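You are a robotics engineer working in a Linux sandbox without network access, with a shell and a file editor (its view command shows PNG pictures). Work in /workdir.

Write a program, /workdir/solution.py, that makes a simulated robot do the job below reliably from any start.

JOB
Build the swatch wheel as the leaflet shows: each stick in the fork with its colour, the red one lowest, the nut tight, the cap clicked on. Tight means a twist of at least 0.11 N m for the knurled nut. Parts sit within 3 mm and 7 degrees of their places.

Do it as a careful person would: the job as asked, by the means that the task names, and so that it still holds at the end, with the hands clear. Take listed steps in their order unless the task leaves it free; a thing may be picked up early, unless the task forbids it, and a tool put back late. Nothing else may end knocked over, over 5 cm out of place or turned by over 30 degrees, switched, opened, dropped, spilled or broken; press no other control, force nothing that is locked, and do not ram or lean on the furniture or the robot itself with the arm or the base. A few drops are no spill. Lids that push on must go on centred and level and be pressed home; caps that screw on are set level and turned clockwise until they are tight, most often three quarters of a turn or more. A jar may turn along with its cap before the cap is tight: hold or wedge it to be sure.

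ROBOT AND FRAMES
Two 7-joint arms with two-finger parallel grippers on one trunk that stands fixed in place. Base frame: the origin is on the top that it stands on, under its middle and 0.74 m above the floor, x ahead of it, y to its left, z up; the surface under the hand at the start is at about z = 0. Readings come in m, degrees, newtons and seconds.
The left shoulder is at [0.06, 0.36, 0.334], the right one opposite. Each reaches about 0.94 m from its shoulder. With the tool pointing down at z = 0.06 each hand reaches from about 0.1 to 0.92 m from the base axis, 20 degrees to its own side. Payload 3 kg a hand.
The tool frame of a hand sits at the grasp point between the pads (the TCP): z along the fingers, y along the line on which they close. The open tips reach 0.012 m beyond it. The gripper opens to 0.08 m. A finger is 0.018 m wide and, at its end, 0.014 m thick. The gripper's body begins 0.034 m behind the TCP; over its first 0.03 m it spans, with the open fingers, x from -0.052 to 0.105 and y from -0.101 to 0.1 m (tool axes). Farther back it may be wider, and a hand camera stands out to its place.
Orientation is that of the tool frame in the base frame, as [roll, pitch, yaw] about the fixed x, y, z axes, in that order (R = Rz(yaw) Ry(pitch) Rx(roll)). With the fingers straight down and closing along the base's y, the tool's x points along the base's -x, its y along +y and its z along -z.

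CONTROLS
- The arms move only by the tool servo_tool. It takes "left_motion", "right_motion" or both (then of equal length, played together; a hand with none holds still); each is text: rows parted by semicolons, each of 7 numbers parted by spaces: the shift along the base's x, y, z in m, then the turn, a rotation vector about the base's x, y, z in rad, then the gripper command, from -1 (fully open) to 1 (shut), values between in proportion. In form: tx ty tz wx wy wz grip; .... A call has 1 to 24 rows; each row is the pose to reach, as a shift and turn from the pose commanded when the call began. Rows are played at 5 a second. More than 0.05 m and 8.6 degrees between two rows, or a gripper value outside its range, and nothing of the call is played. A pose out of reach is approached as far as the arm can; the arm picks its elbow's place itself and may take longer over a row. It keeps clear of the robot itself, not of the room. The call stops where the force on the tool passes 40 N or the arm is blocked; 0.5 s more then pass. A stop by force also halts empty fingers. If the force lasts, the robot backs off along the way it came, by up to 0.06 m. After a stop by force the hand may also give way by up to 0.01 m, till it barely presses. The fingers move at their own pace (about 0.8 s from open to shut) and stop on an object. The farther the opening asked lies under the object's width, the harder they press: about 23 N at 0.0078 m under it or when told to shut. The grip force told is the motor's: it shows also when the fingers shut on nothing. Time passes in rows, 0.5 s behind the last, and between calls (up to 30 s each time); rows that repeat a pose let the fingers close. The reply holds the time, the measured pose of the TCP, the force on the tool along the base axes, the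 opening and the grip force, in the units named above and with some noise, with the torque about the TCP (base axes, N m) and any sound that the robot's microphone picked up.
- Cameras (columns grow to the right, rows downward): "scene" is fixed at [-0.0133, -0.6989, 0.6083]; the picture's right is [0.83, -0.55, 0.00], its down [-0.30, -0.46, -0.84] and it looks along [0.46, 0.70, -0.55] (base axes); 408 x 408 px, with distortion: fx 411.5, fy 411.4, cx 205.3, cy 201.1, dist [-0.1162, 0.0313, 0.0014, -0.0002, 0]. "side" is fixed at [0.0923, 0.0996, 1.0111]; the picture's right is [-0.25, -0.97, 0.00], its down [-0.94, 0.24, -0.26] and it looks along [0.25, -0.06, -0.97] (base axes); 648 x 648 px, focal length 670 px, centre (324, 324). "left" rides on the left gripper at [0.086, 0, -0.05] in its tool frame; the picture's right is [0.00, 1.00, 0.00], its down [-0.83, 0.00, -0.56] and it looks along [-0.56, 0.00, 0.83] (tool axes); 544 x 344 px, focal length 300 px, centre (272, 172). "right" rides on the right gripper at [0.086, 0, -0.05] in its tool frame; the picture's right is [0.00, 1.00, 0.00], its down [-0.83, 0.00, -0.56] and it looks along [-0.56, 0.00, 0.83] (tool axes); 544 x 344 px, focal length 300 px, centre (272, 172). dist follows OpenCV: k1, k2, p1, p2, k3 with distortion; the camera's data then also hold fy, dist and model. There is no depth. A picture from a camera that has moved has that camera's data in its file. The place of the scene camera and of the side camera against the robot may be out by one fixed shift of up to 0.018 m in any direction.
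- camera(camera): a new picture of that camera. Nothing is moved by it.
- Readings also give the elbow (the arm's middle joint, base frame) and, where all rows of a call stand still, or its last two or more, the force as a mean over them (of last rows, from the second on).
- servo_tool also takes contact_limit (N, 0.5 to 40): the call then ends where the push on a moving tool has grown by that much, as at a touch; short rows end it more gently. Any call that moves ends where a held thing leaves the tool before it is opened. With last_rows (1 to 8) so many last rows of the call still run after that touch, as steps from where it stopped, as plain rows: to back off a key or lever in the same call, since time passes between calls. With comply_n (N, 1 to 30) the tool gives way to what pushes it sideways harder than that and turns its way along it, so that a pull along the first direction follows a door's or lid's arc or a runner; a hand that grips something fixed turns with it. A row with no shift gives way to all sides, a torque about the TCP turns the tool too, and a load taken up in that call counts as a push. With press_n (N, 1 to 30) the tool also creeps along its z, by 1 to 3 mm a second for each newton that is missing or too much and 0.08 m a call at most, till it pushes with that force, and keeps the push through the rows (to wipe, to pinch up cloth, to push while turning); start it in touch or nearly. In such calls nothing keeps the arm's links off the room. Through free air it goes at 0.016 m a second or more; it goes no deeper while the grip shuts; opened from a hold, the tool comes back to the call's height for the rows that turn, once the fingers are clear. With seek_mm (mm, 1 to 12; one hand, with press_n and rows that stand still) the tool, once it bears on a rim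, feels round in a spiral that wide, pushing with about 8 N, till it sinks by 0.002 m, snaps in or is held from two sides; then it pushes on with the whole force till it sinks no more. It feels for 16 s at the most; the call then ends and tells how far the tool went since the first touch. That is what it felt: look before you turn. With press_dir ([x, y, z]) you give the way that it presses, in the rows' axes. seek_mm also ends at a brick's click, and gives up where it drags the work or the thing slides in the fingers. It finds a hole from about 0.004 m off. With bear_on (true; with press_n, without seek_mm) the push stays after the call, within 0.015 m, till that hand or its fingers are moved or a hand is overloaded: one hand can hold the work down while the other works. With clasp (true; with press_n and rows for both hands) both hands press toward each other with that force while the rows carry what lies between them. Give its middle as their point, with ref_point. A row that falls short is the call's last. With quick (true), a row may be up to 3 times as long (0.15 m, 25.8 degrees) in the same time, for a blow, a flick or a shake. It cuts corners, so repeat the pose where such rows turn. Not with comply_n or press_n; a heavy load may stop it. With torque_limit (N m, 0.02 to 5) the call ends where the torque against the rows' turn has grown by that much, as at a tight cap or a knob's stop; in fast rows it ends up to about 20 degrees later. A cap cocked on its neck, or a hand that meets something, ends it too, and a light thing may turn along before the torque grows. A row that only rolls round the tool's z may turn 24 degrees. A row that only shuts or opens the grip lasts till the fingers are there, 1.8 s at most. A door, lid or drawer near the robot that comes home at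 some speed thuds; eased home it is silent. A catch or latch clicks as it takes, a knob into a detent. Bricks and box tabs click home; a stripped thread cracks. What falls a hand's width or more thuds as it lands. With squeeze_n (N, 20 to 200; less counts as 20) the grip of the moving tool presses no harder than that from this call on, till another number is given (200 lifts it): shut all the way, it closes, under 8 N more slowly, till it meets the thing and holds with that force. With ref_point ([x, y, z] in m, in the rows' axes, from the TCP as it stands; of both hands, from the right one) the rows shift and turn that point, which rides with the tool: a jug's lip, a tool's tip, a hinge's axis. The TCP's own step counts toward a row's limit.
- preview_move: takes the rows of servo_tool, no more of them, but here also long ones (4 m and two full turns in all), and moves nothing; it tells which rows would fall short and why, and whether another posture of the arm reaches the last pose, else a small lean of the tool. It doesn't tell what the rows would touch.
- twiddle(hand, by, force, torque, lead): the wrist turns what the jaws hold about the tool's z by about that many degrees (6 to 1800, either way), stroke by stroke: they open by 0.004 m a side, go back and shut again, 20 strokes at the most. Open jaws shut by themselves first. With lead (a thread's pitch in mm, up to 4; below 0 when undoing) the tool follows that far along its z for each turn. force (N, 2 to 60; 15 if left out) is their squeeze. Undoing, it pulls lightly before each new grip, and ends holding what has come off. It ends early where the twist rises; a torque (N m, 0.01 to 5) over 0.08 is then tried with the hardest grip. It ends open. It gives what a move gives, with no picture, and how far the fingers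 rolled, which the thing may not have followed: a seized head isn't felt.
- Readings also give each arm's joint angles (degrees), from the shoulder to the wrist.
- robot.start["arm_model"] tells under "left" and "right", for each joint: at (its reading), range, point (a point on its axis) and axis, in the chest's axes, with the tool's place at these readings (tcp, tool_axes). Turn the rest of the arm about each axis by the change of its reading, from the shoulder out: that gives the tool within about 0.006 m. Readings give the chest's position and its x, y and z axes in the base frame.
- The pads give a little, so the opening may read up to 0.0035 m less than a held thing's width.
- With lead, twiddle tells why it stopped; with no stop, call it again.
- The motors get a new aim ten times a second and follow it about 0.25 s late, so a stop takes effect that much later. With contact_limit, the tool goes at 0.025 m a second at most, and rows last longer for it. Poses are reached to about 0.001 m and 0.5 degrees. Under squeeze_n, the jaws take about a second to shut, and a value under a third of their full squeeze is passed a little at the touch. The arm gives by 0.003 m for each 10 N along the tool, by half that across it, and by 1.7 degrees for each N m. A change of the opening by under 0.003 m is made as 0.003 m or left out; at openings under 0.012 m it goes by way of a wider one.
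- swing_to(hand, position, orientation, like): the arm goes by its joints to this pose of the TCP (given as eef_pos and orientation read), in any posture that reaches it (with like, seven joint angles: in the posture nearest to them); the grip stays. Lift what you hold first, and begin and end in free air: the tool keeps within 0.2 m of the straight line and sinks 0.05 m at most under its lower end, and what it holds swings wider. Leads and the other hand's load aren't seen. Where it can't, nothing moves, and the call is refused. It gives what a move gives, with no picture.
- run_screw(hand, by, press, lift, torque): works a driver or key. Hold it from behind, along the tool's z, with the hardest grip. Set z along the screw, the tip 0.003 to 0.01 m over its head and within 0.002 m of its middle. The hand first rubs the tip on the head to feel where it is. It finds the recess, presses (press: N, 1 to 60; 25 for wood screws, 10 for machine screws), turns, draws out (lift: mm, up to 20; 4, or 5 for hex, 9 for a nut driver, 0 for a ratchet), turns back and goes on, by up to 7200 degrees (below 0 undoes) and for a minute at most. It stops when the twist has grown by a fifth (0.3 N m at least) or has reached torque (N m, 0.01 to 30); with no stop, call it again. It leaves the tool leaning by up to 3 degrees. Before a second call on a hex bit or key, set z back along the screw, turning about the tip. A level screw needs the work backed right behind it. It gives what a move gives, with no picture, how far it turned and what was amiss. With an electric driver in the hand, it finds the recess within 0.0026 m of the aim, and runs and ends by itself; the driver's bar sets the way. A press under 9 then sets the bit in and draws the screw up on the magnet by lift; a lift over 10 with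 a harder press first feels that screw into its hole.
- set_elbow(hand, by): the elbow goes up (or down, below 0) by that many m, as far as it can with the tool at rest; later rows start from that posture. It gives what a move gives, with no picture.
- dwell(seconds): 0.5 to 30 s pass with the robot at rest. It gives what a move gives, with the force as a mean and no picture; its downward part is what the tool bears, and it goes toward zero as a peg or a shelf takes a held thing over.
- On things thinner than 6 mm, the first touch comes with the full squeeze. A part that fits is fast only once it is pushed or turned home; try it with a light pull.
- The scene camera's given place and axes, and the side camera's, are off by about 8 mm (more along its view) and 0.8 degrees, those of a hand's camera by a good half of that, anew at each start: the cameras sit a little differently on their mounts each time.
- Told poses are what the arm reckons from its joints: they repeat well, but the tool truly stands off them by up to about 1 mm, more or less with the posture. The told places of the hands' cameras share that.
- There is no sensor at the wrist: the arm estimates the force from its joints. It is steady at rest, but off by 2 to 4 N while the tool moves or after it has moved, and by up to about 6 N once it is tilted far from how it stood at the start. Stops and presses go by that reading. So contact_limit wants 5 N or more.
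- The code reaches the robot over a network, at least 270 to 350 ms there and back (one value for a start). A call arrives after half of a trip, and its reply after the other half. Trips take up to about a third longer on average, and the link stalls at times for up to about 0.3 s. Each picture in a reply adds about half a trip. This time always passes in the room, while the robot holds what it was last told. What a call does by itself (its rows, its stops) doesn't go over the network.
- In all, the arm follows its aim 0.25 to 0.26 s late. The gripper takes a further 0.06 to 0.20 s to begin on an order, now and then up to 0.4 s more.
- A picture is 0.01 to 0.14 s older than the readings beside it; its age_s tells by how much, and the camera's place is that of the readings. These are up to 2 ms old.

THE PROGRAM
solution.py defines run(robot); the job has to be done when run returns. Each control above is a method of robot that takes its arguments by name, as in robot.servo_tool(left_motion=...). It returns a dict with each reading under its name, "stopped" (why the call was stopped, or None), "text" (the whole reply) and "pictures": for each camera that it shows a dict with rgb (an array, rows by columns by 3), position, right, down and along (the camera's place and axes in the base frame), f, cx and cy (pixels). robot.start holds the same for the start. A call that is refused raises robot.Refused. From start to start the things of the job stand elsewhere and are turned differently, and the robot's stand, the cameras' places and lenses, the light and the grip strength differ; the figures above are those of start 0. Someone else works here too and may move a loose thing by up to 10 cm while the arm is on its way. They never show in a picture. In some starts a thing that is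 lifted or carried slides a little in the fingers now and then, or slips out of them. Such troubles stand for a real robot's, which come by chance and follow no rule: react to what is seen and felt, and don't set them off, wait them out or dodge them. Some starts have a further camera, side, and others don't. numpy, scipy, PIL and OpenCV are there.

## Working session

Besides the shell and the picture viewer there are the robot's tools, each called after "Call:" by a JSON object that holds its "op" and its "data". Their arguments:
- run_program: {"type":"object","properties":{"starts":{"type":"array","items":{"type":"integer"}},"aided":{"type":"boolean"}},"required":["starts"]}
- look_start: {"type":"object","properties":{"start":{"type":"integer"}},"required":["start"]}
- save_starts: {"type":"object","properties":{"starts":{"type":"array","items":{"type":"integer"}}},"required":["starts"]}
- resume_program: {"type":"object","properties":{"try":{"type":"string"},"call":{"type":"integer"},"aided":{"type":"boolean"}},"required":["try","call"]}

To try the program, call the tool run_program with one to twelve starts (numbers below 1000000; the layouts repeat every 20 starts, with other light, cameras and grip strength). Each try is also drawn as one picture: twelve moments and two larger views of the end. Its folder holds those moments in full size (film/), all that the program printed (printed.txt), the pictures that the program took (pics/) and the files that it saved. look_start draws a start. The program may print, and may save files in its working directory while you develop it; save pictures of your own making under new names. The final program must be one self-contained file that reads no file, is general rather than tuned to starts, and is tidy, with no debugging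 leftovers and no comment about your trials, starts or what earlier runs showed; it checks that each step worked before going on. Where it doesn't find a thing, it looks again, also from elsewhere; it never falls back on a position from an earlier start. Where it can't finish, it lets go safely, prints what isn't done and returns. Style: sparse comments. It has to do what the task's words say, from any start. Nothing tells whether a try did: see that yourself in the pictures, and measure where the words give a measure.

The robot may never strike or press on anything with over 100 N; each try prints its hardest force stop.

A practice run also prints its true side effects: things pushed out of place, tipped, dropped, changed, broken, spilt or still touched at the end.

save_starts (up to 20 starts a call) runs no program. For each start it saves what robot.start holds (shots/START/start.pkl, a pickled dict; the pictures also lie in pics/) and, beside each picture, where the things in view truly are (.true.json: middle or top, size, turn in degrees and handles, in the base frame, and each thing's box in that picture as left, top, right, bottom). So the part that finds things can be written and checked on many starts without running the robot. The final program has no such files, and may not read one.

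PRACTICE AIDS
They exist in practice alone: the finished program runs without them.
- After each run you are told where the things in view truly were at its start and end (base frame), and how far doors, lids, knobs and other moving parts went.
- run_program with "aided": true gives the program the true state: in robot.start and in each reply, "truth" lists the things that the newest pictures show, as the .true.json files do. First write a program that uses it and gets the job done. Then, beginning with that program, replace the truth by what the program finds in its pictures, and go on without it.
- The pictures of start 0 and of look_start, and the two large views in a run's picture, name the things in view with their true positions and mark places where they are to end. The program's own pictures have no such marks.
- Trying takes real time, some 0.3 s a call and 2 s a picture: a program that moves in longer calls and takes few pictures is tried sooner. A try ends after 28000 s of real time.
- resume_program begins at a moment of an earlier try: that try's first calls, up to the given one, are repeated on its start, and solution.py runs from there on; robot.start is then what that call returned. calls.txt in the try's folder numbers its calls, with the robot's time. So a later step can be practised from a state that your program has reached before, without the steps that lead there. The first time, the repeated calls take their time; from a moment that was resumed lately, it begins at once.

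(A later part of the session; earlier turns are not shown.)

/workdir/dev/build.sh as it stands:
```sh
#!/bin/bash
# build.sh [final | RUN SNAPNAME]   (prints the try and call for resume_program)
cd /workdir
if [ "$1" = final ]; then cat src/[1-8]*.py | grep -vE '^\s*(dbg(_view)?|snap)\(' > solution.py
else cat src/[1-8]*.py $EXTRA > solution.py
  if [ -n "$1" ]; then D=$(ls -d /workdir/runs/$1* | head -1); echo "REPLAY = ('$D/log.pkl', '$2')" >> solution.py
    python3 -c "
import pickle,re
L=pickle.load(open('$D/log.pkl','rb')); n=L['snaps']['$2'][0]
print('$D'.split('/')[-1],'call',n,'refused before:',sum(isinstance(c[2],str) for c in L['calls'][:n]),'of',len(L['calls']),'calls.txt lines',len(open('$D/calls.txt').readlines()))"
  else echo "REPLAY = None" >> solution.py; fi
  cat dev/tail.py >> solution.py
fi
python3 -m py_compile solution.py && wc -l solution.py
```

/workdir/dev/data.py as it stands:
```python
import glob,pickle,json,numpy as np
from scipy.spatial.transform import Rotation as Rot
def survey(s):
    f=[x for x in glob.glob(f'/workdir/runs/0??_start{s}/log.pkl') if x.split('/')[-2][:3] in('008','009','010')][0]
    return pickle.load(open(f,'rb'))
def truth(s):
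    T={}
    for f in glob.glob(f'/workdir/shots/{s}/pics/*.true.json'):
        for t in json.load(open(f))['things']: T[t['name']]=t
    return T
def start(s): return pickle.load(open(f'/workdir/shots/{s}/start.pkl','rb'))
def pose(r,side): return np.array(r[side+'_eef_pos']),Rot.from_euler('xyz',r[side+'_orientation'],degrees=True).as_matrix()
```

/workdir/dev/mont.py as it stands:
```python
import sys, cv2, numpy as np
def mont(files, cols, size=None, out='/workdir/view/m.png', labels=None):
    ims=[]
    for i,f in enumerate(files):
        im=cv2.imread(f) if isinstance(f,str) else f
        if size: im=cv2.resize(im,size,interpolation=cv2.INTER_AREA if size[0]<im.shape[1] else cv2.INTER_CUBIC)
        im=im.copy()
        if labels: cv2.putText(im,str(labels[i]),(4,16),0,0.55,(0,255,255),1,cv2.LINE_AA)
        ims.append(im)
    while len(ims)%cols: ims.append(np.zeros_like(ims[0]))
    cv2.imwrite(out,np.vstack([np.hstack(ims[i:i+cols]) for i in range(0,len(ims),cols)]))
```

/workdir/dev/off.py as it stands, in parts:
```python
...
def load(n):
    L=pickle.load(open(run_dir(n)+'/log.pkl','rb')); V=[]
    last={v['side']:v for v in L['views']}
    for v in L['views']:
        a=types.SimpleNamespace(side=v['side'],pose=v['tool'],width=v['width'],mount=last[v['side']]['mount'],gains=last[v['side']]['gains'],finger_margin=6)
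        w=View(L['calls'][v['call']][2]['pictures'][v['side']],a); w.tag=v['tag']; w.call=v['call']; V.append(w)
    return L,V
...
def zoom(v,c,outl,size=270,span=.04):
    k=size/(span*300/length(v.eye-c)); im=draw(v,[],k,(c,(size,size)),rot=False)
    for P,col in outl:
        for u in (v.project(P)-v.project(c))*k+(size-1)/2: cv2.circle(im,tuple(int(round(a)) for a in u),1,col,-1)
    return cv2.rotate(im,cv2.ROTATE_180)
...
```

View /workdir/runs/048_start112/film.png

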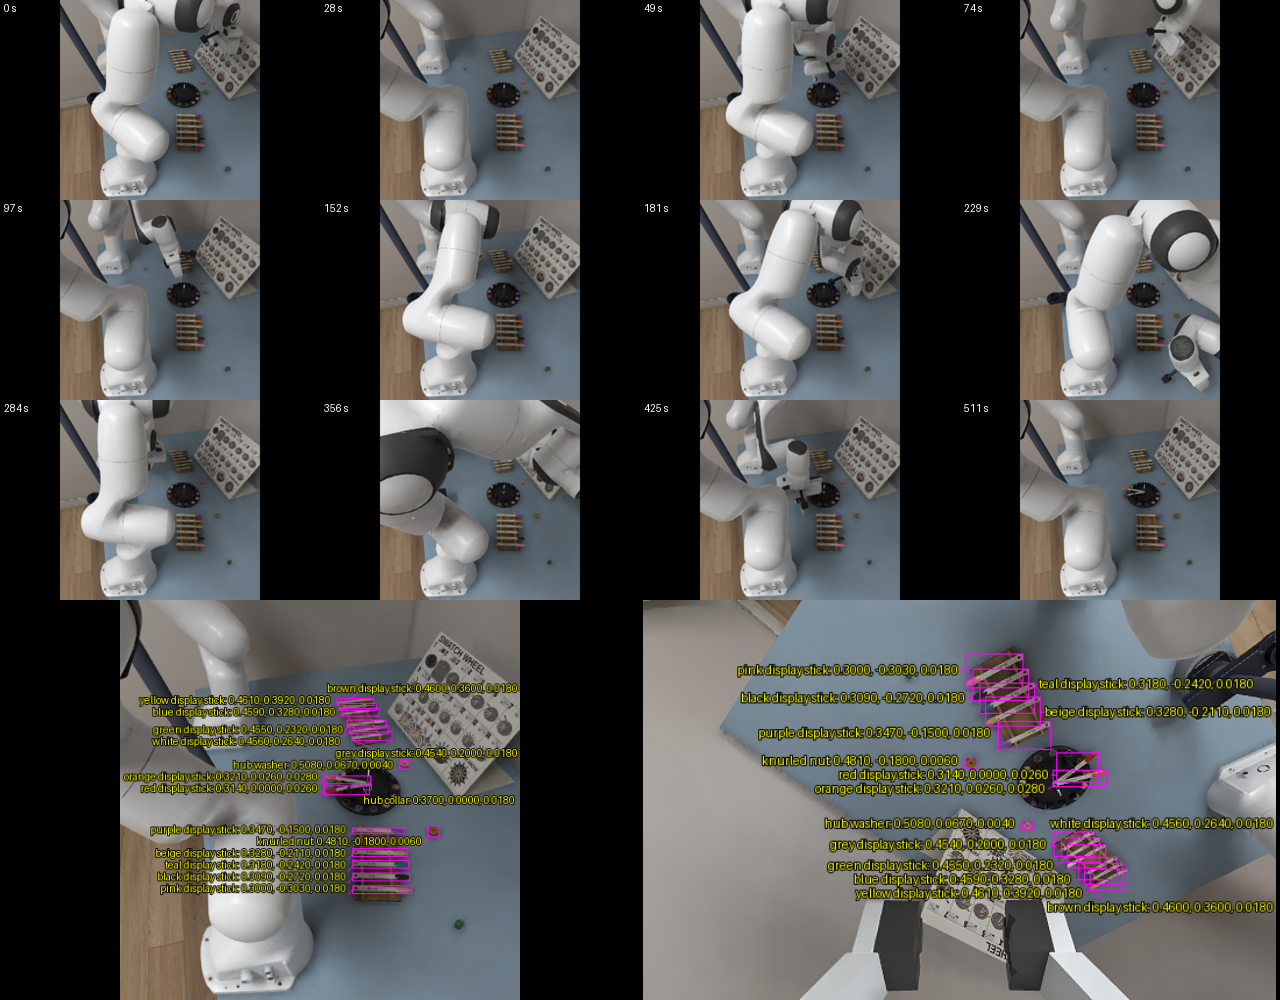

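```bash
cd /workdir; rm -rf dev/src_v6pre; cp -r src dev/src_v6; cat dev/x6.py; EXTRA=dev/x6.py dev/build.sh
```

```text
_carry, FAULT = Job.carry, {}
def carry(self, arm, T, joints=None):
    rng = FAULT.setdefault('rng', np.random.default_rng(int(self.robot.start['pictures']['left']['rgb'].astype(int).sum())))
    if joints is not None and FAULT.get('n', 0) < 3 and rng.random() < (0.1 if arm.holds in COLOURS else 0.25):
        FAULT['n'] = FAULT.get('n', 0) + 1
        f = float(np.clip(rng.uniform(-0.2, 1.1), 0, 1))
        q = arm.joints + f * (joints - arm.joints)
        try:
            if f > 0: self.room.go(arm, T if f == 1 else arm.forward(q)[0], q)
        except Trouble: pass
        print('INJECT drop', arm.holds, round(f, 2), (arm.pose[:3, 3] * 1e3).round())
        arm.move(opening=arm.width + 0.005); arm.move(opening=0.0)
    _carry(self, arm, T, joints)
Job.carry = carry
1986 solution.py
```

Call:
{"op": "run_program", "data": {"starts": [121,122,129,124]}}

```text
start 121: the program ran to its end; ended at 1689 s after 789 calls; force stops 0; side effects: none; picture: runs/049_start121/film.png
truly, at the start (base frame, m): hub collar middle [0.236, -0.119, 0.006], turned 27.0 degrees; red display stick middle [0.463, 0.165, 0.018], turned 22.0 degrees; orange display stick middle [0.343, -0.275, 0.018], turned 18.0 degrees; yellow display stick middle [0.427, 0.254, 0.018], turned 22.0 degrees; green display stick middle [0.487, 0.106, 0.018], turned 22.0 degrees; teal display stick middle [0.363, -0.336, 0.018], turned 18.0 degrees; blue display stick middle [0.451, 0.195, 0.018], turned 22.0 degrees; purple display stick middle [0.333, -0.245, 0.018], turned 18.0 degrees; pink display stick middle [0.383, -0.397, 0.018], turned 18.0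 degrees; white display stick middle [0.475, 0.135, 0.018], turned 22.0 degrees; beige display stick middle [0.353, -0.306, 0.018], turned 18.0 degrees; brown display stick middle [0.439, 0.224, 0.018], turned 22.0 degrees; grey display stick middle [0.499, 0.076, 0.018], turned 22.0 degrees; black display stick middle [0.373, -0.366, 0.018], turned 18.0 degrees; hub washer middle [0.176, -0.021, 0.004], turned -4.0 degrees; knurled nut middle [0.222, -0.423, 0.006], turned -29.0 degrees
truly, at the end (base frame, m): hub collar middle [0.369, -0.099, 0.018], turned -24.0 degrees; red display stick middle [0.313, -0.099, 0.026], turned -179.0 degrees; orange display stick middle [0.318, -0.073, 0.028], turned 153.0 degrees; yellow display stick middle [0.337, -0.053, 0.03], turned 125.0 degrees; green display stick middle [0.361, -0.044, 0.032], turned 97.0 degrees; teal display stick middle [0.388, -0.047, 0.034], turned 70.0 degrees; blue display stick middle [0.41, -0.062, 0.037], turned 42.0 degrees; purple display stick middle [0.423, -0.085, 0.039], turned 14.0 degrees; pink display stick middle [0.422, -0.112, 0.041], turned -14.0 degrees; white display stick middle [0.41, -0.135, 0.043], turned -41.0 degrees; beige display stick middle [0.389, -0.151, 0.045], turned -69.0 degrees; brown display stick middle [0.362, -0.154, 0.047], turned -97.0 degrees; grey display stick middle [0.337, -0.145, 0.049], turned -124.0 degrees; black display stick middle [0.32, -0.125, 0.051], turned -152.0 degrees; hub washer middle [0.369, -0.098, 0.053], turned -144.0 degrees; knurled nut middle [0.369, -0.099, 0.065], turned -23.0 degrees
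INJECT drop collar 0.07 [ 244. -117.  114.]
Setback: the collar slipped out of the fingers
Setback: the collar is not where it was
INJECT drop red 0.75 [377. -41. 124.]
Setback: the red stick slipped out of the fingers
Setback: the red stick is not where it was
INJECT drop red 0.09 [325. 108. 114.]
Setback: the red stick slipped out of the fingers
The swatch wheel is built.
calls 789 views 185 cpu 182

start 122: the program ran to its end; ended at 1695 s after 807 calls; force stops 0; side effects: none; picture: runs/049_start122/film.png
truly, at the start (base frame, m): hub collar middle [0.174, 0.031, 0.006], turned -66.0 degrees; red display stick middle [0.465, 0.118, 0.018], turned 12.0 degrees; orange display stick middle [0.333, -0.348, 0.018], turned 5.0 degrees; yellow display stick middle [0.444, 0.211, 0.018], turned 12.0 degrees; green display stick middle [0.479, 0.055, 0.018], turned 12.0 degrees; teal display stick middle [0.338, -0.412, 0.018], turned 5.0 degrees; blue display stick middle [0.458, 0.149, 0.018], turned 12.0 degrees; purple display stick middle [0.331, -0.316, 0.018], turned 5.0 degrees; pink display stick middle [0.343, -0.475, 0.018], turned 5.0 degrees; white display stick middle [0.472, 0.087, 0.018], turned 12.0 degrees; beige display stick middle [0.336, -0.38, 0.018], turned 5.0 degrees; brown display stick middle [0.451, 0.18, 0.018], turned 12.0 degrees; grey display stick middle [0.486, 0.024, 0.018], turned 12.0 degrees; black display stick middle [0.341, -0.443, 0.018], turned 5.0 degrees; hub washer middle [0.194, -0.154, 0.004], turned -155.0 degrees; knurled nut middle [0.266, -0.012, 0.006], turned -91.0 degrees
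truly, at the end (base frame, m): hub collar middle [0.32, -0.151, 0.018], turned -8.0 degrees; red display stick middle [0.264, -0.151, 0.026], turned -180.0 degrees; orange display stick middle [0.27, -0.126, 0.028], turned 153.0 degrees; yellow display stick middle [0.288, -0.106, 0.03], turned 125.0 degrees; green display stick middle [0.313, -0.096, 0.032], turned 97.0 degrees; teal display stick middle [0.34, -0.1, 0.034], turned 69.0 degrees; blue display stick middle [0.361, -0.115, 0.036], turned 42.0 degrees; purple display stick middle [0.373, -0.139, 0.039], turned 14.0 degrees; pink display stick middle [0.374, -0.165, 0.041], turned -14.0 degrees; white display stick middle [0.362, -0.187, 0.043], turned -41.0 degrees; beige display stick middle [0.34, -0.203, 0.045], turned -69.0 degrees; brown display stick middle [0.313, -0.206, 0.047], turned -97.0 degrees; grey display stick middle [0.289, -0.197, 0.049], turned -125.0 degrees; black display stick middle [0.271, -0.177, 0.051], turned -152.0 degrees; hub washer middle [0.32, -0.151, 0.053], turned 6.0 degrees; knurled nut middle [0.32, -0.152, 0.065], turned -112.0 degrees
INJECT drop grey 0.68 [452. 111. 116.]
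Setback: the grey stick slipped out of the fingers
Setback: the grey stick is not where it was
INJECT drop collar 0.89 [ 302. -134.  124.]
Setback: the collar slipped out of the fingers
INJECT drop red 0.0 [449. 114. 125.]
Setback: the red stick slipped out of the fingers
Setback: the left hand did not get through: stopped in row 3 (left hand): the held thing left the tool; the commanded pose is now the measured one
The swatch wheel is built.
calls 807 views 188 cpu 193

start 129: the program ran to its end; ended at 1721 s after 870 calls; force stops 0; side effects: none; picture: runs/049_start129/film.png
truly, at the start (base frame, m): hub collar middle [0.274, 0.086, 0.006], turned 69.0 degrees; red display stick middle [0.415, 0.181, 0.018], turned 13.0 degrees; orange display stick middle [0.3, -0.264, 0.018], turned -1.0 degrees; yellow display stick middle [0.394, 0.274, 0.018], turned 13.0 degrees; green display stick middle [0.43, 0.118, 0.018], turned 13.0 degrees; teal display stick middle [0.299, -0.328, 0.018], turned -1.0 degrees; blue display stick middle [0.408, 0.212, 0.018], turned 13.0 degrees; purple display stick middle [0.301, -0.232, 0.018], turned -1.0 degrees; pink display stick middle [0.298, -0.392, 0.018], turned -1.0 degrees; white display stick middle [0.422, 0.15, 0.018], turned 13.0 degrees; beige display stick middle [0.3, -0.296, 0.018], turned -1.0 degrees; brown display stick middle [0.401, 0.243, 0.018], turned 13.0 degrees; grey display stick middle [0.437, 0.087, 0.018], turned 13.0 degrees; black display stick middle [0.298, -0.36, 0.018], turned -1.0 degrees; hub washer middle [0.292, 0.195, 0.004], turned -16.0 degrees; knurled nut middle [0.48, -0.27, 0.006], turned 149.0 degrees
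truly, at the end (base frame, m): hub collar middle [0.319, -0.099, 0.018], turned 68.0 degrees; red display stick middle [0.264, -0.099, 0.026], turned -180.0 degrees; orange display stick middle [0.269, -0.073, 0.028], turned 152.0 degrees; yellow display stick middle [0.288, -0.054, 0.03], turned 124.0 degrees; green display stick middle [0.313, -0.044, 0.032], turned 96.0 degrees; teal display stick middle [0.34, -0.047, 0.034], turned 69.0 degrees; blue display stick middle [0.361, -0.063, 0.037], turned 41.0 degrees; purple display stick middle [0.374, -0.087, 0.039], turned 14.0 degrees; pink display stick middle [0.373, -0.113, 0.041], turned -14.0 degrees; white display stick middle [0.361, -0.137, 0.043], turned -42.0 degrees; beige display stick middle [0.339, -0.151, 0.045], turned -70.0 degrees; brown display stick middle [0.312, -0.154, 0.047], turned -97.0 degrees; grey display stick middle [0.287, -0.145, 0.049], turned -125.0 degrees; black display stick middle [0.27, -0.124, 0.051], turned -153.0 degrees; hub washer middle [0.319, -0.099, 0.053], turned -56.0 degrees; knurled nut middle [0.319, -0.099, 0.065], turned -111.0 degrees
INJECT drop cap 0.89 [ 496. -489.  112.]
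Setback: the cap slipped out of the fingers
Setback: the right arm was stopped on its way: stopped (right hand): the held thing left the tool; the commanded pose is now the measured one
INJECT drop green 0.92 [325. -46. 124.]
Setback: the green stick slipped out of the fingers
Setback: the green stick is not where it was
INJECT drop brown 0.56 [398.  30. 131.]
Setback: the brown stick slipped out of the fingers
Setback: the grey stick slipped out of the fingers
The swatch wheel is built.
calls 870 views 199 cpu 135

start 124: the program ran to its end; ended at 1196 s after 611 calls; force stops 0; side effects: none; picture: runs/049_start124/film.png
truly, at the start (base frame, m): hub collar middle [0.193, -0.135, 0.006], turned 107.0 degrees; red display stick middle [0.314, 0.178, 0.018], turned -16.0 degrees; orange display stick middle [0.284, -0.283, 0.018], turned 33.0 degrees; yellow display stick middle [0.341, 0.271, 0.018], turned -16.0 degrees; green display stick middle [0.296, 0.117, 0.018], turned -16.0 degrees; teal display stick middle [0.319, -0.336, 0.018], turned 33.0 degrees; blue display stick middle [0.323, 0.209, 0.018], turned -16.0 degrees; purple display stick middle [0.267, -0.256, 0.018], turned 33.0 degrees; pink display stick middle [0.354, -0.39, 0.018], turned 33.0 degrees; white display stick middle [0.305, 0.148, 0.018], turned -16.0 degrees; beige display stick middle [0.301, -0.309, 0.018], turned 33.0 degrees; brown display stick middle [0.332, 0.24, 0.018], turned -16.0 degrees; grey display stick middle [0.287, 0.086, 0.018], turned -16.0 degrees; black display stick middle [0.336, -0.363, 0.018], turned 33.0 degrees; hub washer middle [0.114, -0.025, 0.004], turned -163.0 degrees; knurled nut middle [0.452, -0.068, 0.006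], turned 48.0 degrees
truly, at the end (base frame, m): hub collar middle [0.318, -0.049, 0.018], turned 85.0 degrees; red display stick middle [0.263, -0.049, 0.026], turned 180.0 degrees; orange display stick middle [0.269, -0.023, 0.028], turned 153.0 degrees; yellow display stick middle [0.287, -0.003, 0.03], turned 125.0 degrees; green display stick middle [0.311, 0.006, 0.032], turned 97.0 degrees; teal display stick middle [0.338, 0.003, 0.034], turned 70.0 degrees; blue display stick middle [0.359, -0.012, 0.037], turned 42.0 degrees; purple display stick middle [0.372, -0.035, 0.039], turned 14.0 degrees; pink display stick middle [0.372, -0.062, 0.041], turned -14.0 degrees; white display stick middle [0.36, -0.085, 0.043], turned -41.0 degrees; beige display stick middle [0.338, -0.1, 0.045], turned -69.0 degrees; brown display stick middle [0.311, -0.104, 0.047], turned -97.0 degrees; grey display stick middle [0.286, -0.094, 0.049], turned -125.0 degrees; black display stick middle [0.269, -0.075, 0.051], turned -153.0 degrees; hub washer middle [0.289, -0.039, 0.032], turned -33.0 degrees; knurled nut middle [0.319, -0.049, 0.055], turned 72.0 degrees
INJECT drop blue 0.32 [336. 141. 128.]
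Setback: the blue stick slipped out of the fingers
INJECT drop nut 0.32 [409. -67. 118.]
Setback: the nut slipped out of the fingers
Setback: the nut is not down on the pin
Setback: the nut is not down on the pin
Setback: the nut is not down on the pin
Not done: tighten the nut, fit the cap, click the cap on.
calls 611 views 146 cpu 100
```

```bash
cd /workdir; awk '/STEP washer/{f=1} f' runs/049_start124/dbg.txt | grep -vE "^\[[0-9]+\]   [lr] |view " | cut -c1-230 | head -70
```

```text
[517] ==== STEP washer
[517] PLAN washer left 0.07 lean 0 [ 0.  0. 14.] False [  70.02   -4.55   -0.02  165.08   -0.     19.46 -130.  ] [ 57.64  10.96  -0.   140.41  -0.    28.62  57.64]
[520] part washer [180.31  30.13  -0.1 ] [ 0.06 -0.11 -0.1 ] 0.9465
[522] part washer [179.98  30.22  -0.41] [-0.34  0.09 -0.31] 0.9433
[529] base [320.12 -50.12  -0.22] [ 0.   -0.   -0.03] 0.9919
[529] held washer [-0.07  0.05 -0.11] [-0.    0.02  0.  ] 0.8374 [ 0.3   0.05 -0.38] [ 0.   -0.23  0.  ] 0.8493 0.4345 
[531] held washer [ 0.01  0.03 -0.01] [-0. -0.  0.] 0.8487 [-0.11  0.02  0.08] [-0.01  0.26  0.  ] 0.8488 0.0709 
[533] entry [-0.49  0.42 73.98]
[534] down [ 0.31 -0.18 50.18]
[537] base [319.79 -50.03  -0.01] [ 0.   -0.   -0.05] 0.9764
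[537] on pin washer 48.7315 0.8593
[537] ==== STEP nut
[537] PLAN nut left 0.15 lean 0 [ 0.  0. 14.] False [ 47.5   24.15   0.   120.91  -0.    34.92  47.5 ] [ 57.66  10.94  -0.   140.44  -0.    28.61  57.66]
[540] part nut [452.4  -67.91  -0.09] [ 0.27 -0.24 -0.07] 0.7405
[542] part nut [452.22 -67.97  -0.11] [-0.19 -0.06 -0.02] 0.3963
[547] >> INJECT drop nut 0.32 [409. -67. 118.]
[551] >> Setback: the nut slipped out of the fingers
[556] base [319.88 -50.3   -0.08] [-0.   -0.    0.01] 0.9379
[556] on pin nut 73.4007 0.3731
[559] base [319.8  -50.25  -0.18] [ 0.01  0.   -0.04] 0.8667
[559] on pin nut 68.6445 0.2961
[562] search found nut [456.24  21.    -0.1 ]
[562] PLAN nut right 0.28 lean 0 [ 0.  0. 14.] False [ 43.89  20.29  -0.   127.47  -0.01  32.23  43.89] [ 50.04   0.59   0.   155.61  -0.    23.79 -39.96]
[568] part nut [456.03  22.04  -0.35] [-0.21  1.04 -0.25] 0.8998
[570] part nut [454.92  21.92  -0.93] [-1.12 -0.12 -0.58] 0.7131
[577] base [319.5  -50.11  -0.02] [0.01 0.   0.12] 0.9641
[577] held nut [ 0.11  0.36 -0.14] [ 0.   0.1 -0. ] 0.5388 [ 3.82 -0.15 -2.75] [-0.01 -1.23 -0.  ] 0.788 0.9873 SLID
[579] held nut [-0.05 -0.02  0.02] [-0.   -0.01  0.  ] 0.7757 [-0.03 -0.02  0.01] [-0.02 -0.03  0.  ] 0.7746 0.0347 
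[581] entry [ 0.31 -0.04 74.68]
[582] down [ 0.38  0.06 62.47]
[585] base [319.76 -50.17   0.02] [0.01 0.   0.09] 0.9638
[585] on pin nut 56.0335 0.48
[585] ==== STEP tighten
[588] base [319.56 -49.94  -0.  ] [0.   0.   0.13] 0.9591
[588] on pin nut 55.7514 0.4633
[590] twiddle 50.0 50.0 2
[592] base [318.75 -49.29  -0.13] [-0.   -0.    0.05] 0.9353
[592] on pin nut 61.3504 0.3628
[592] >> Setback: the nut is not down on the pin
[596] base [318.75 -49.37   0.09] [0.01 0.   0.05] 0.9768
[596] on pin nut 55.6147 0.4892
[598] twiddle 50.0 50.0 1
[600] base [317.79 -48.8    0.08] [-0.   -0.    0.25] 0.9425
[600] on pin nut 61.2966 0.3571
[600] >> Setback: the nut is not down on the pin
[604] base [317.91 -48.62   0.01] [0.   0.   0.25] 0.9665
[604] on pin nut 55.5089 0.4806
[606] twiddle 50.0 50.0 1
[608] base [317.9  -48.77   0.02] [-0.   -0.    0.26] 0.9354
[608] on pin nut 61.3451 0.352
[608] >> Setback: the nut is not down on the pin
[608] ==== STEP end
[611] >> Not done: tighten the nut, fit the cap, click the cap on.
```

```bash
cd /workdir; cat src/3_things.py | sed -n 195,389p; cat dev/off.py
```

```text
def is_flat(stick):
    return abs(stick[2, 1]) < 0.15


def locate_stick(views, guess):
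    """Settles the height, slope and roll of a stick that the first view shows at guess: (pose, share met)."""
    poses, levels, trials = [], np.arange(0.001, 0.085, 0.002), []
    for ring_level, tip_level in grid(levels, levels):
        ring = views[0].at_level(guess[:3, 3], ring_level)
        x, y, z = way = views[0].at_level(apply(guess, (0.1, 0, 0)), tip_level) - ring
        if abs(length(way) - 0.1) < 0.008:
            poses.append(placed(ring, np.degrees(np.arctan2(y, x))) @ spin((0, -np.arcsin(z / length(way)), 0)))
    for roll in [turn('x', angle) for angle in range(-75, 91, 15) if poses]:
        scores = sum(outline_scores(view, stick_outline(view.eye_in(unrolled(guess) @ roll)), poses @ roll, 1.5)
                     for view in views)
        trials.append((scores.max(), poses[scores.argmax()] @ roll))
    guess = max(trials, key=lambda t: t[0], default=(0, guess))[1]
    T, share = fit_outline(views, stick_outline, guess, (0.003, 0.003, 0.003, 8, 3, 3), (6, 4, 3, 2, 1.5))
    for level in (TABLE_LEVEL, RACK_LEVEL):
        if is_flat(T) and abs(apply(T, [(0, 0, 0), (0.08, 0, 0)])[:, 2] - level).max() < 0.0013:
            T = placed((*T[:2, 3], level), yaw_of(T))
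    return T, share


def part_outline(kind, eye, bore=True):
    """In the part's frame: the origin is in the middle of its underside, z runs along its bore."""
    rows, (radius, height) = [silhouette(PROFILES[kind], eye)], PROFILES[kind][-1]
    if kind != 'cap' and eye[2] > height + 0.3 * length(eye):
        top = circle(radius - 0.0001, height, count=48)
        rows.append(top[((eye - top[:, :3])[:, :2] * top[:, :2]).sum(1) > 0.002 * radius])
        if bore:
            rows.append(circle(0.0027, height - (0 if kind == 'nut' else 0.0006), -1, 24))
    return np.vstack(rows)


def middle_of(name, T):
    return apply(T, STICK_MIDDLE if name in COLOURS else (0, 0, HEIGHT[name] / 2))


def points_of(name):
    """Points round a thing, in its own frame."""
    if name in COLOURS:
        return grid(np.linspace(-RING_R, TIP_END, 12), (-0.006, 0.006), [-STICK_T / 2])
    return np.vstack([circle(radius, z, count=12)[:, :3] for radius, z in PROFILES[name]])


def lying(kind, point, yaw):
    """The pose of a part on its side, with its top toward yaw."""
    return placed((point[0], point[1], RADIUS[kind]), yaw) @ turn('y', 90) @ shift(z=-HEIGHT[kind] / 2)


def is_upright(T):
    return T[2, 2] > 0.8


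def at_rest(name, T):
    """How a thing will lie once it is let go at T, just over the top."""
    if name in COLOURS:
        return placed((*T[:2, 3], TABLE_LEVEL), yaw_of(T))
    if is_upright(T):
        return shift(*T[:2, 3])
    return lying(name, middle_of(name, T), np.degrees(np.arctan2(T[1, 2], T[0, 2])))


def find_blobs(view):
    """Small things alone on the top: their places, and the logarithm of their colour against it."""
    cell = 0.0015
    points, rgb, seen = view.plan(0.009, cell)
    log = np.log(rgb + 5)
    soft = cv2.GaussianBlur(log, (0, 0), 1.2)
    ring = np.array([np.roll(soft, (round(i), round(j)), (0, 1)) for i, j in circle(0.022 / cell, 0, count=12)[:, :2]])
    around = np.median(ring, 0)
    uneven = np.sort(length(ring - around), 0)[7]
    tint = around - np.log(TABLE_TINT)
    step = disc_mean(log, 0.007 / cell) - around
    light = step.mean(-1)
    score = length(step - light[..., None]) + 0.3 * abs(light)
    score *= ((uneven < 0.3) & (tint.std(-1) < 0.075) & (tint.mean(-1) > np.median(log[seen]) - 0.75) &
              (disc_mean(seen.astype(np.float32), 0.013 / cell) > 0.99))
    return [(points[i, j], step[i, j]) for i, j in peaks_of(score, 0.08, 0.02 / cell, 25)]


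def looks_like(kind, step):
    """Whether a part may have this colour, given as a logarithm against that of the top."""
    red, yellow, light = step[..., 0] - step[..., 1], step[..., 1] - step[..., 2], step.mean(-1)
    brass = (red > 0.2) & (yellow > 0.3)
    pale = (abs(red - 0.17) < 0.13) & (abs(yellow - 0.31) < 0.29) & ~brass
    return {'collar': pale & ((light > 0) | (yellow < 0.25)), 'washer': (red > 0.3) & (abs(yellow) < 0.17),
            'nut': brass | (pale & (light > 0)), 'cap': (red < -0.1) & (yellow > 0.1) & (light < -0.1)}[kind]


def stances_of(kind, point, level=0.0):
    """How a part may rest under this point, on that level."""
    return shift(z=level) @ ([shift(*point[:2])] + [lying(kind, point, yaw) for yaw in range(0, 360, 10 if kind == 'cap' else 20)])


def locate_part(view, kind, stances, reach=0.006):
    """Fits a part near the best of these poses on the top: (quality, pose), the best first."""
    pixel = length(view.eye - stances[0][:3, 3]) / view.focal[0]
    offsets = grid(*[np.arange(-reach, reach + 0.001, 0.0012)] * 2, [0])
    trials, fits = [], []
    for stance in stances:
        poses = np.repeat(stance[None], len(offsets), 0)
        poses[:, :3, 3] += offsets
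        scores = outline_scores(view, part_outline(kind, view.eye_in(stance)), poses, max(0.8, 0.0005 / pixel))
        trials.append((scores.max() + upright_bonus(kind, stance), poses[scores.argmax()]))
    for _, guess in sorted(trials, key=lambda t: -t[0]):
        if len(fits) < 3 and all(guess[:3, 2] @ T[:3, 2] < 0.8 for _, T in fits):
            spread = (0.002, 0.002, 0.0003, 0.1, 0.1, 0.1) if is_upright(guess) else (0.0003, 0.002, 0.002, 8, 0.2, 0.1)
            reaches = np.maximum(np.array([0.0015, 0.001, 0.0007, 0]) / pixel, 1.5)
            T, share = fit_outline([view], partial(part_outline, kind), guess, spread, reaches)
            fits.append(((share + outline_scores(view, part_outline(kind, view.eye_in(T)), [T])[0]) / 2, T))
    return sorted(fits, key=lambda f: -f[0] - upright_bonus(kind, f[1]))


def upright_bonus(kind, T):
    return 0.1 * (kind != 'cap' and is_upright(T))


def find_parts(view, is_free):
    """Small parts in the picture, where is_free(point) holds: (quality, pose, kind)."""
    found = []
    for point, step in find_blobs(view):
        fits = [locate_part(view, kind, stances_of(kind, point))[0] + (kind,)
                for kind in PROFILES if looks_like(kind, step) and is_free(point)]
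        found += sorted(fits, key=lambda f: f[0] + upright_bonus(f[2], f[1]))[-1:]
    return found


def find_stray_parts(view, kind, is_new):
    """Poses of what looks like this part on any ground, taken to lie at a middling height."""
    cell, level = 0.0015, 0.025
    points, rgb, seen = view.plan(level + 0.009, cell)
    log = np.log(rgb + 5)
    like = looks_like(kind, cv2.GaussianBlur(log, (0, 0), 1) - np.median(log[seen], 0)) & seen
    inner, outer = (RADIUS[kind] - 0.002) / cell, (RADIUS[kind] + 0.003) / cell
    step = length(disc_mean(log, inner) - disc_mean(log, outer + 4, outer))
    peaks = peaks_of(disc_mean(like.astype(np.float32), inner) ** 2 * np.minimum(step, 0.5), 0.04, outer, 40)
    return [locate_part(view, kind, stances_of(kind, points[p], level)[:None if kind == 'cap' else 1])[0][1]
            for p in peaks if is_new(view, points[p])]


def settle_part(views, kind, guess):
    """Settles the height of a part that the first view shows at guess: (pose, share met)."""
    middle = middle_of(kind, guess)
    poses = [shift(*(views[0].at_level(middle, z) - middle)) @ guess for z in np.arange(0.004, 0.072, 0.001)]
    scores = sum(outline_scores(view, part_outline(kind, view.eye_in(guess)), poses, 1.5) for view in views)
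    return fit_outline(views, partial(part_outline, kind), poses[scores.argmax()], (0.002, 0.002, 0.002, 4, 4, 0.1))


def part_on_pin(view, kind, base):
    """How high a part sits on the pin, and the share of its outline that was met."""
    outline_from = partial(part_outline, kind, bore=False)
    poses = [base @ shift(z=z) for z in np.arange(HOME_LEVEL[kind] - 0.002, PIN_TOP + 0.002, 0.0005)]
    scores = [outline_scores(view, outline_from(view.eye_in(T)), [T])[0] for T in poses]
    T, share = fit_outline([view], outline_from, poses[np.argmax(scores)], (0.0003, 0.0003, 0.002, 0.1, 0.1, 0.1))
    return (inv(base) @ T)[2, 3], share


def stick_in_fork(view, k, base):
    """Whether stick k lies in its fork. Its ring may still hang on the pin: the washer takes it down."""
    place = base @ seat(k)
    lifts = grid(np.arange(0, 0.04, 0.0015), np.arange(0, 0.016, 0.0015), (-1.4, -0.7, 0, 0.7, 1.4))
    poses = [place @ placed((0, 0, ring), yaw) @ spin((0, (ring - fork) / FORK_R, 0)) for ring, fork, yaw in lifts]
    scores = outline_scores(view, stick_outline(view.eye_in(place)), poses)
    home, tint = scores[lifts[:, 1] < 0.005].max(), tip_colour(view, place)
    dbg('seated', lifts[scores.argmax()] * [1e3, 1e3, 1], None if tint is None else colour_gaps(tint)[k], home, scores.max())
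    return home > max(0.37 if tint is not None and colour_gaps(tint)[k] < 0.7 else 0.5, scores.max() - 0.05)


def find_leaflet(views, base):
    """The middle of the leaflet's lower edge, with x pointing to its back."""
    across, back = np.arange(-0.55, 0.55, 0.004), np.arange(0.08, 0.4, 0.002)
    best = 0.12, None
    for yaw in range(-36, 37, 2):
        frame = placed(base[:3, 3], yaw)
        points = apply(frame, grid(back, across, [0.0])).reshape(len(back), len(across), 3)
        total, count = 0, 1e-3
        for view in views:
            rgb, seen = view.colours(points, 0.8)
            log = np.log(rgb + 10)
            paper = np.clip((log[..., 0] - log[..., 2] + 0.17) / 0.15, -1, 1)
            paper[log[..., 0] - log[..., 2] > 0.25] = -0.5
            total, count = total + paper * seen, count + seen
        paper = (total / count).astype(np.float32)
        band = cv2.blur(paper, (1, 5))
        edge = np.minimum(np.roll(band, -3, 0), -np.roll(band, 3, 0))
        score = cv2.blur(edge, (int(LEAFLET_W / 0.004), 1), borderType=cv2.BORDER_CONSTANT)[5:-5]
        i, j = np.unravel_index(score.argmax(), score.shape)
        if score[i, j] > best[0]:
            best = score[i, j], frame @ shift(back[i + 5], across[j], -base[2, 3])
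    return best[1]


import sys,glob,pickle,time,types; sys.path.insert(0,'/workdir/dev')
import numpy as np, cv2
dbg=dbg_view=lambda *a,**k:None
for f in sorted(glob.glob('/workdir/src/[1-8]*.py')): exec(compile(open(f).read(),f,'exec'))
from data import survey,truth,start
from mont import mont
np.set_printoptions(precision=2,suppress=True,linewidth=170)
def told_pose(r,side):
    T=shift(*r[side+'_eef_pos']); T[:3,:3]=Rotation.from_euler('xyz',r[side+'_orientation'],degrees=True).as_matrix(); return T
def told_cam(p):
    T=shift(*p['position']); T[:3,:3]=Rotation.from_matrix(np.c_[p['right'],p['down'],p['along']]).as_matrix(); return T
def old_views(log):
    arms={}; out=[]
    for l in log:
        side=l['side']; pic=l['pic'] if 'pic' in l else l['pictures'][side]; T=told_pose(l['arm'],side)
        if side not in arms:
            m=np.median(pic['rgb'].reshape(-1,3),0)/TABLE_TINT
            arms[side]=types.SimpleNamespace(mount=inv(T)@told_cam(pic),gains=(m.mean()/m).astype('float32'),finger_margin=50,side=side)
        a=arms[side]; a.pose=T; a.width=l['arm'][side+'_gripper_width']; out.append(View(pic,a))
    return out
def draw(view,items,k=1,crop=None,rot=True):
    im=cv2.resize((255*(np.clip(view.image(),0,255)/255)**.8).astype('uint8')[:,:,::-1],None,fx=k,fy=k,interpolation=cv2.INTER_CUBIC)
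    for P,col in items:
        for u,v in (view.project(P)+.5)*k-.5:
            if 0<=u<im.shape[1]-1 and 0<=v<im.shape[0]-1: im[int(round(v)),int(round(u))]=col
    if crop is not None:
        u,v=((view.project(np.array(crop[0]))+.5)*k).astype(int); im=cv2.getRectSubPix(im,crop[1],(float(u),float(v)))
    return cv2.rotate(im,cv2.ROTATE_180) if rot else im
def run_dir(n): return sorted(glob.glob('/workdir/runs/%s*'%n))[-1]
def load(n):
    L=pickle.load(open(run_dir(n)+'/log.pkl','rb')); V=[]
    last={v['side']:v for v in L['views']}
    for v in L['views']:
        a=types.SimpleNamespace(side=v['side'],pose=v['tool'],width=v['width'],mount=last[v['side']]['mount'],gains=last[v['side']]['gains'],finger_margin=6)
        w=View(L['calls'][v['call']][2]['pictures'][v['side']],a); w.tag=v['tag']; w.call=v['call']; V.append(w)
    return L,V
def pts(T,o): return apply(T,o[:,:3])
def show(V,idx,cols=3,k=1,out='/workdir/view/a.png'):
    mont([draw(V[i],[]) for i in idx],cols,None if cols<=3 else (1632//cols,1032//cols),out,['%d %s'%(i,V[i].tag) for i in idx])
def recal(L,V,B=None,upto=None,verbose=False):
    B=L['base'] if B is None else B
    for side in ('left','right'):
        W=[v for v in V if v.arm.side==side]; seen=[]
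        for v in W:
            if upto is not None and v.call>upto: continue
            b,sh=fit_base(v,B,loose=True)
            if sh>.75 and v.colours(pts(b,base_outline(v,b,())))[1].mean()>.55: seen.append((v.tool,inv(v.camera)@b))
        told=W[0].arm.mount
        def misses(x):
            rows=[x[:3]/.01,x[3:6]/.015,x[8:9]/.0002]
            for tool,base in seen:
                e=inv(placed(x[6:9],x[9]))@tool@nudged(told,x)@base; far=length(base[:3,3])**2
                rows+=[e[:3,3]/(.0003+far*np.array([.003,.003,.008])),rotvec(e)/(.015,.015,.003)]
            return np.concatenate(rows)
        f=least_squares(misses,np.r_[np.zeros(6),B[:3,3],yaw_of(B)],loss='soft_l1',x_scale=[.001]*9+[.1])
        if verbose: print(side,len(seen),f.x[:9]*1e3,'cost %.1f'%f.cost)
        for v in W: v.arm.mount=nudged(told,f.x)
    return placed((*f.x[6:8],0),f.x[9])
def zoom(v,c,outl,size=270,span=.04):
    k=size/(span*300/length(v.eye-c)); im=draw(v,[],k,(c,(size,size)),rot=False)
    for P,col in outl:
        for u in (v.project(P)-v.project(c))*k+(size-1)/2: cv2.circle(im,tuple(int(round(a)) for a in u),1,col,-1)
    return cv2.rotate(im,cv2.ROTATE_180)
def zpart(v,kind,T,**k): return zoom(v,middle_of(kind,T),[(pts(T,part_outline(kind,v.eye_in(T))),(0,0,255))],**k)
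def states(n):
    L,V=load(n); S=pickle.load(open(run_dir(n)+'/states.pkl','rb'))
    for v,s in zip(V,S): v.s=types.SimpleNamespace(**s); v.run=n; v.arm.holds,v.arm.held=s['holds'],s['held']
    return L,V
RUNS=['036_start101','036_start102','036_start105','036_start115']+['038_start%d'%s for s in (103,106,107,108,109,110,111)]
def dataset(f='/workdir/dev/held.pkl'):
    out=[]
    for d in pickle.load(open(f,'rb')):
        v=object.__new__(View); v.__dict__.update(d); out.append(v)
    return out
def job_at(run,label,L=None):
    import io
    L=L or pickle.load(open(run_dir(run)+'/log.pkl','rb')); rb=types.SimpleNamespace(start=L['start'],Refused=KeyError)
    class U(pickle.Unpickler):
        def persistent_load(s,p): return rb if p=='robot' else globals()[p]
    job=U(io.BytesIO(L['snaps'][label][2])).load(); fresh=Job(rb)
    for a,b in list(zip(fresh.room.arms,job.room.arms))+[(getattr(fresh,n),getattr(job,n)) for n in ('room','lookout','planner')]+[(fresh,job)]:
        for k,v in a.__dict__.items(): b.__dict__.setdefault(k,v)
    return job
def desc(p): return p and '%s%d%s@%.0f(%.1f)'%(p.arm.side[0],p.grasp.lean,'s'*p.grasp.shallow,p.grasp.pose[0,3]*1e3,p.cost)
Grasp.__new__.__defaults__=(None,)
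```

```bash
cd /workdir/dev; cat > t52.py <<'E'
from off import *
L,V=load('049_start124')
idx=[i for i,v in enumerate(V) if v.call>=527][:15]
c=np.array([.32,-.05,.05])
mont([zoom(V[i],c,[],size=320,span=.12) for i in idx],5,None,'/workdir/view/a.png',['%d %s'%(V[i].call,V[i].tag) for i in idx])
E
python3 t52.py; sed -n '/STEP washer/,/STEP nut/p' ../runs/049_start124/dbg.txt | cut -c1-150 | tail -22
```

```text
[524]   l [180.3  29.9  13.6] w 0.0256 F [0.9 0.1 1.5] q [  67.1   19.4   -0.3  160.6  -13.     0.1 -120.1] 
[525]   l [180.4  30.5  33.4] w 0.0256 F [ 2.3  0.2 -1.3] q [  64.1   14.6    2.6  162.   -12.6    3.6 -120.7] 
[526]   l [179.6  30.4 113.5] w 0.0256 F [1.7 0.4 0.3] q [  55.8   -4.7   15.2  165.1    3.3   19.6 -132.1] 
[527]   l [320.4 -49.5 123.4] w 0.0256 F [ 0.8  0.3 -0.9] q [ 56.8  11.    0.8 140.4  -0.3  28.7  57.6] 
[528]   l [320.3 -49.6 123.5] w 0.0256 F [ 0.8  0.3 -0.9] q [ 56.8  11.    0.8 140.4  -0.3  28.7  57.5] 
[529] view 127 thread_part
[529] base [320.12 -50.12  -0.22] [ 0.   -0.   -0.03] 0.9919
[529] held washer [-0.07  0.05 -0.11] [-0.    0.02  0.  ] 0.8374 [ 0.3   0.05 -0.38] [ 0.   -0.23  0.  ] 0.8493 0.4345 
[530]   l [319.4 -50.   97.8] w 0.0256 F [ 2.1  1.8 -0.8] q [ 56.7  14.9   0.9 140.2  -0.5  25.1  57.8] 
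[531] view 128 check_grip
[531] held washer [ 0.01  0.03 -0.01] [-0. -0.  0.] 0.8487 [-0.11  0.02  0.08] [-0.01  0.26  0.  ] 0.8488 0.0709 
[532]   l [319.6 -50.2  94.9] w 0.0256 F [ 1.9  0.8 -1.8] q [ 56.7  15.3   0.9 140.1  -0.5  24.7  57.8] 
[533]   l [319.3 -49.8  87.9] w 0.0256 F [ 2.9  0.3 -0.7] q [ 56.7  16.4   0.9 140.   -0.6  23.7  57.8] 
[533] entry [-0.49  0.42 73.98]
[534]   l [320.1 -50.4  64.1] w 0.0256 F [ 1.5  2.8 -0.2] q [ 56.7  20.2   0.8 139.3  -0.8  20.6  58. ] 
[534] down [ 0.31 -0.18 50.18]
[535]   l [320.1 -50.4  64. ] w 0.0336 F [1.4 2.8 0. ] q [ 56.7  20.2   0.8 139.3  -0.8  20.6  58. ] 
[536]   l [319.4 -50.2 125.3] w 0.0336 F [ 1.1  0.4 -1.2] q [ 56.3  10.8   1.3 140.4  -0.5  29.   57.8] 
[537] view 129 fit
[537] base [319.79 -50.03  -0.01] [ 0.   -0.   -0.05] 0.9764
[537] on pin washer 48.7315 0.8593
[537] ==== STEP nut
```

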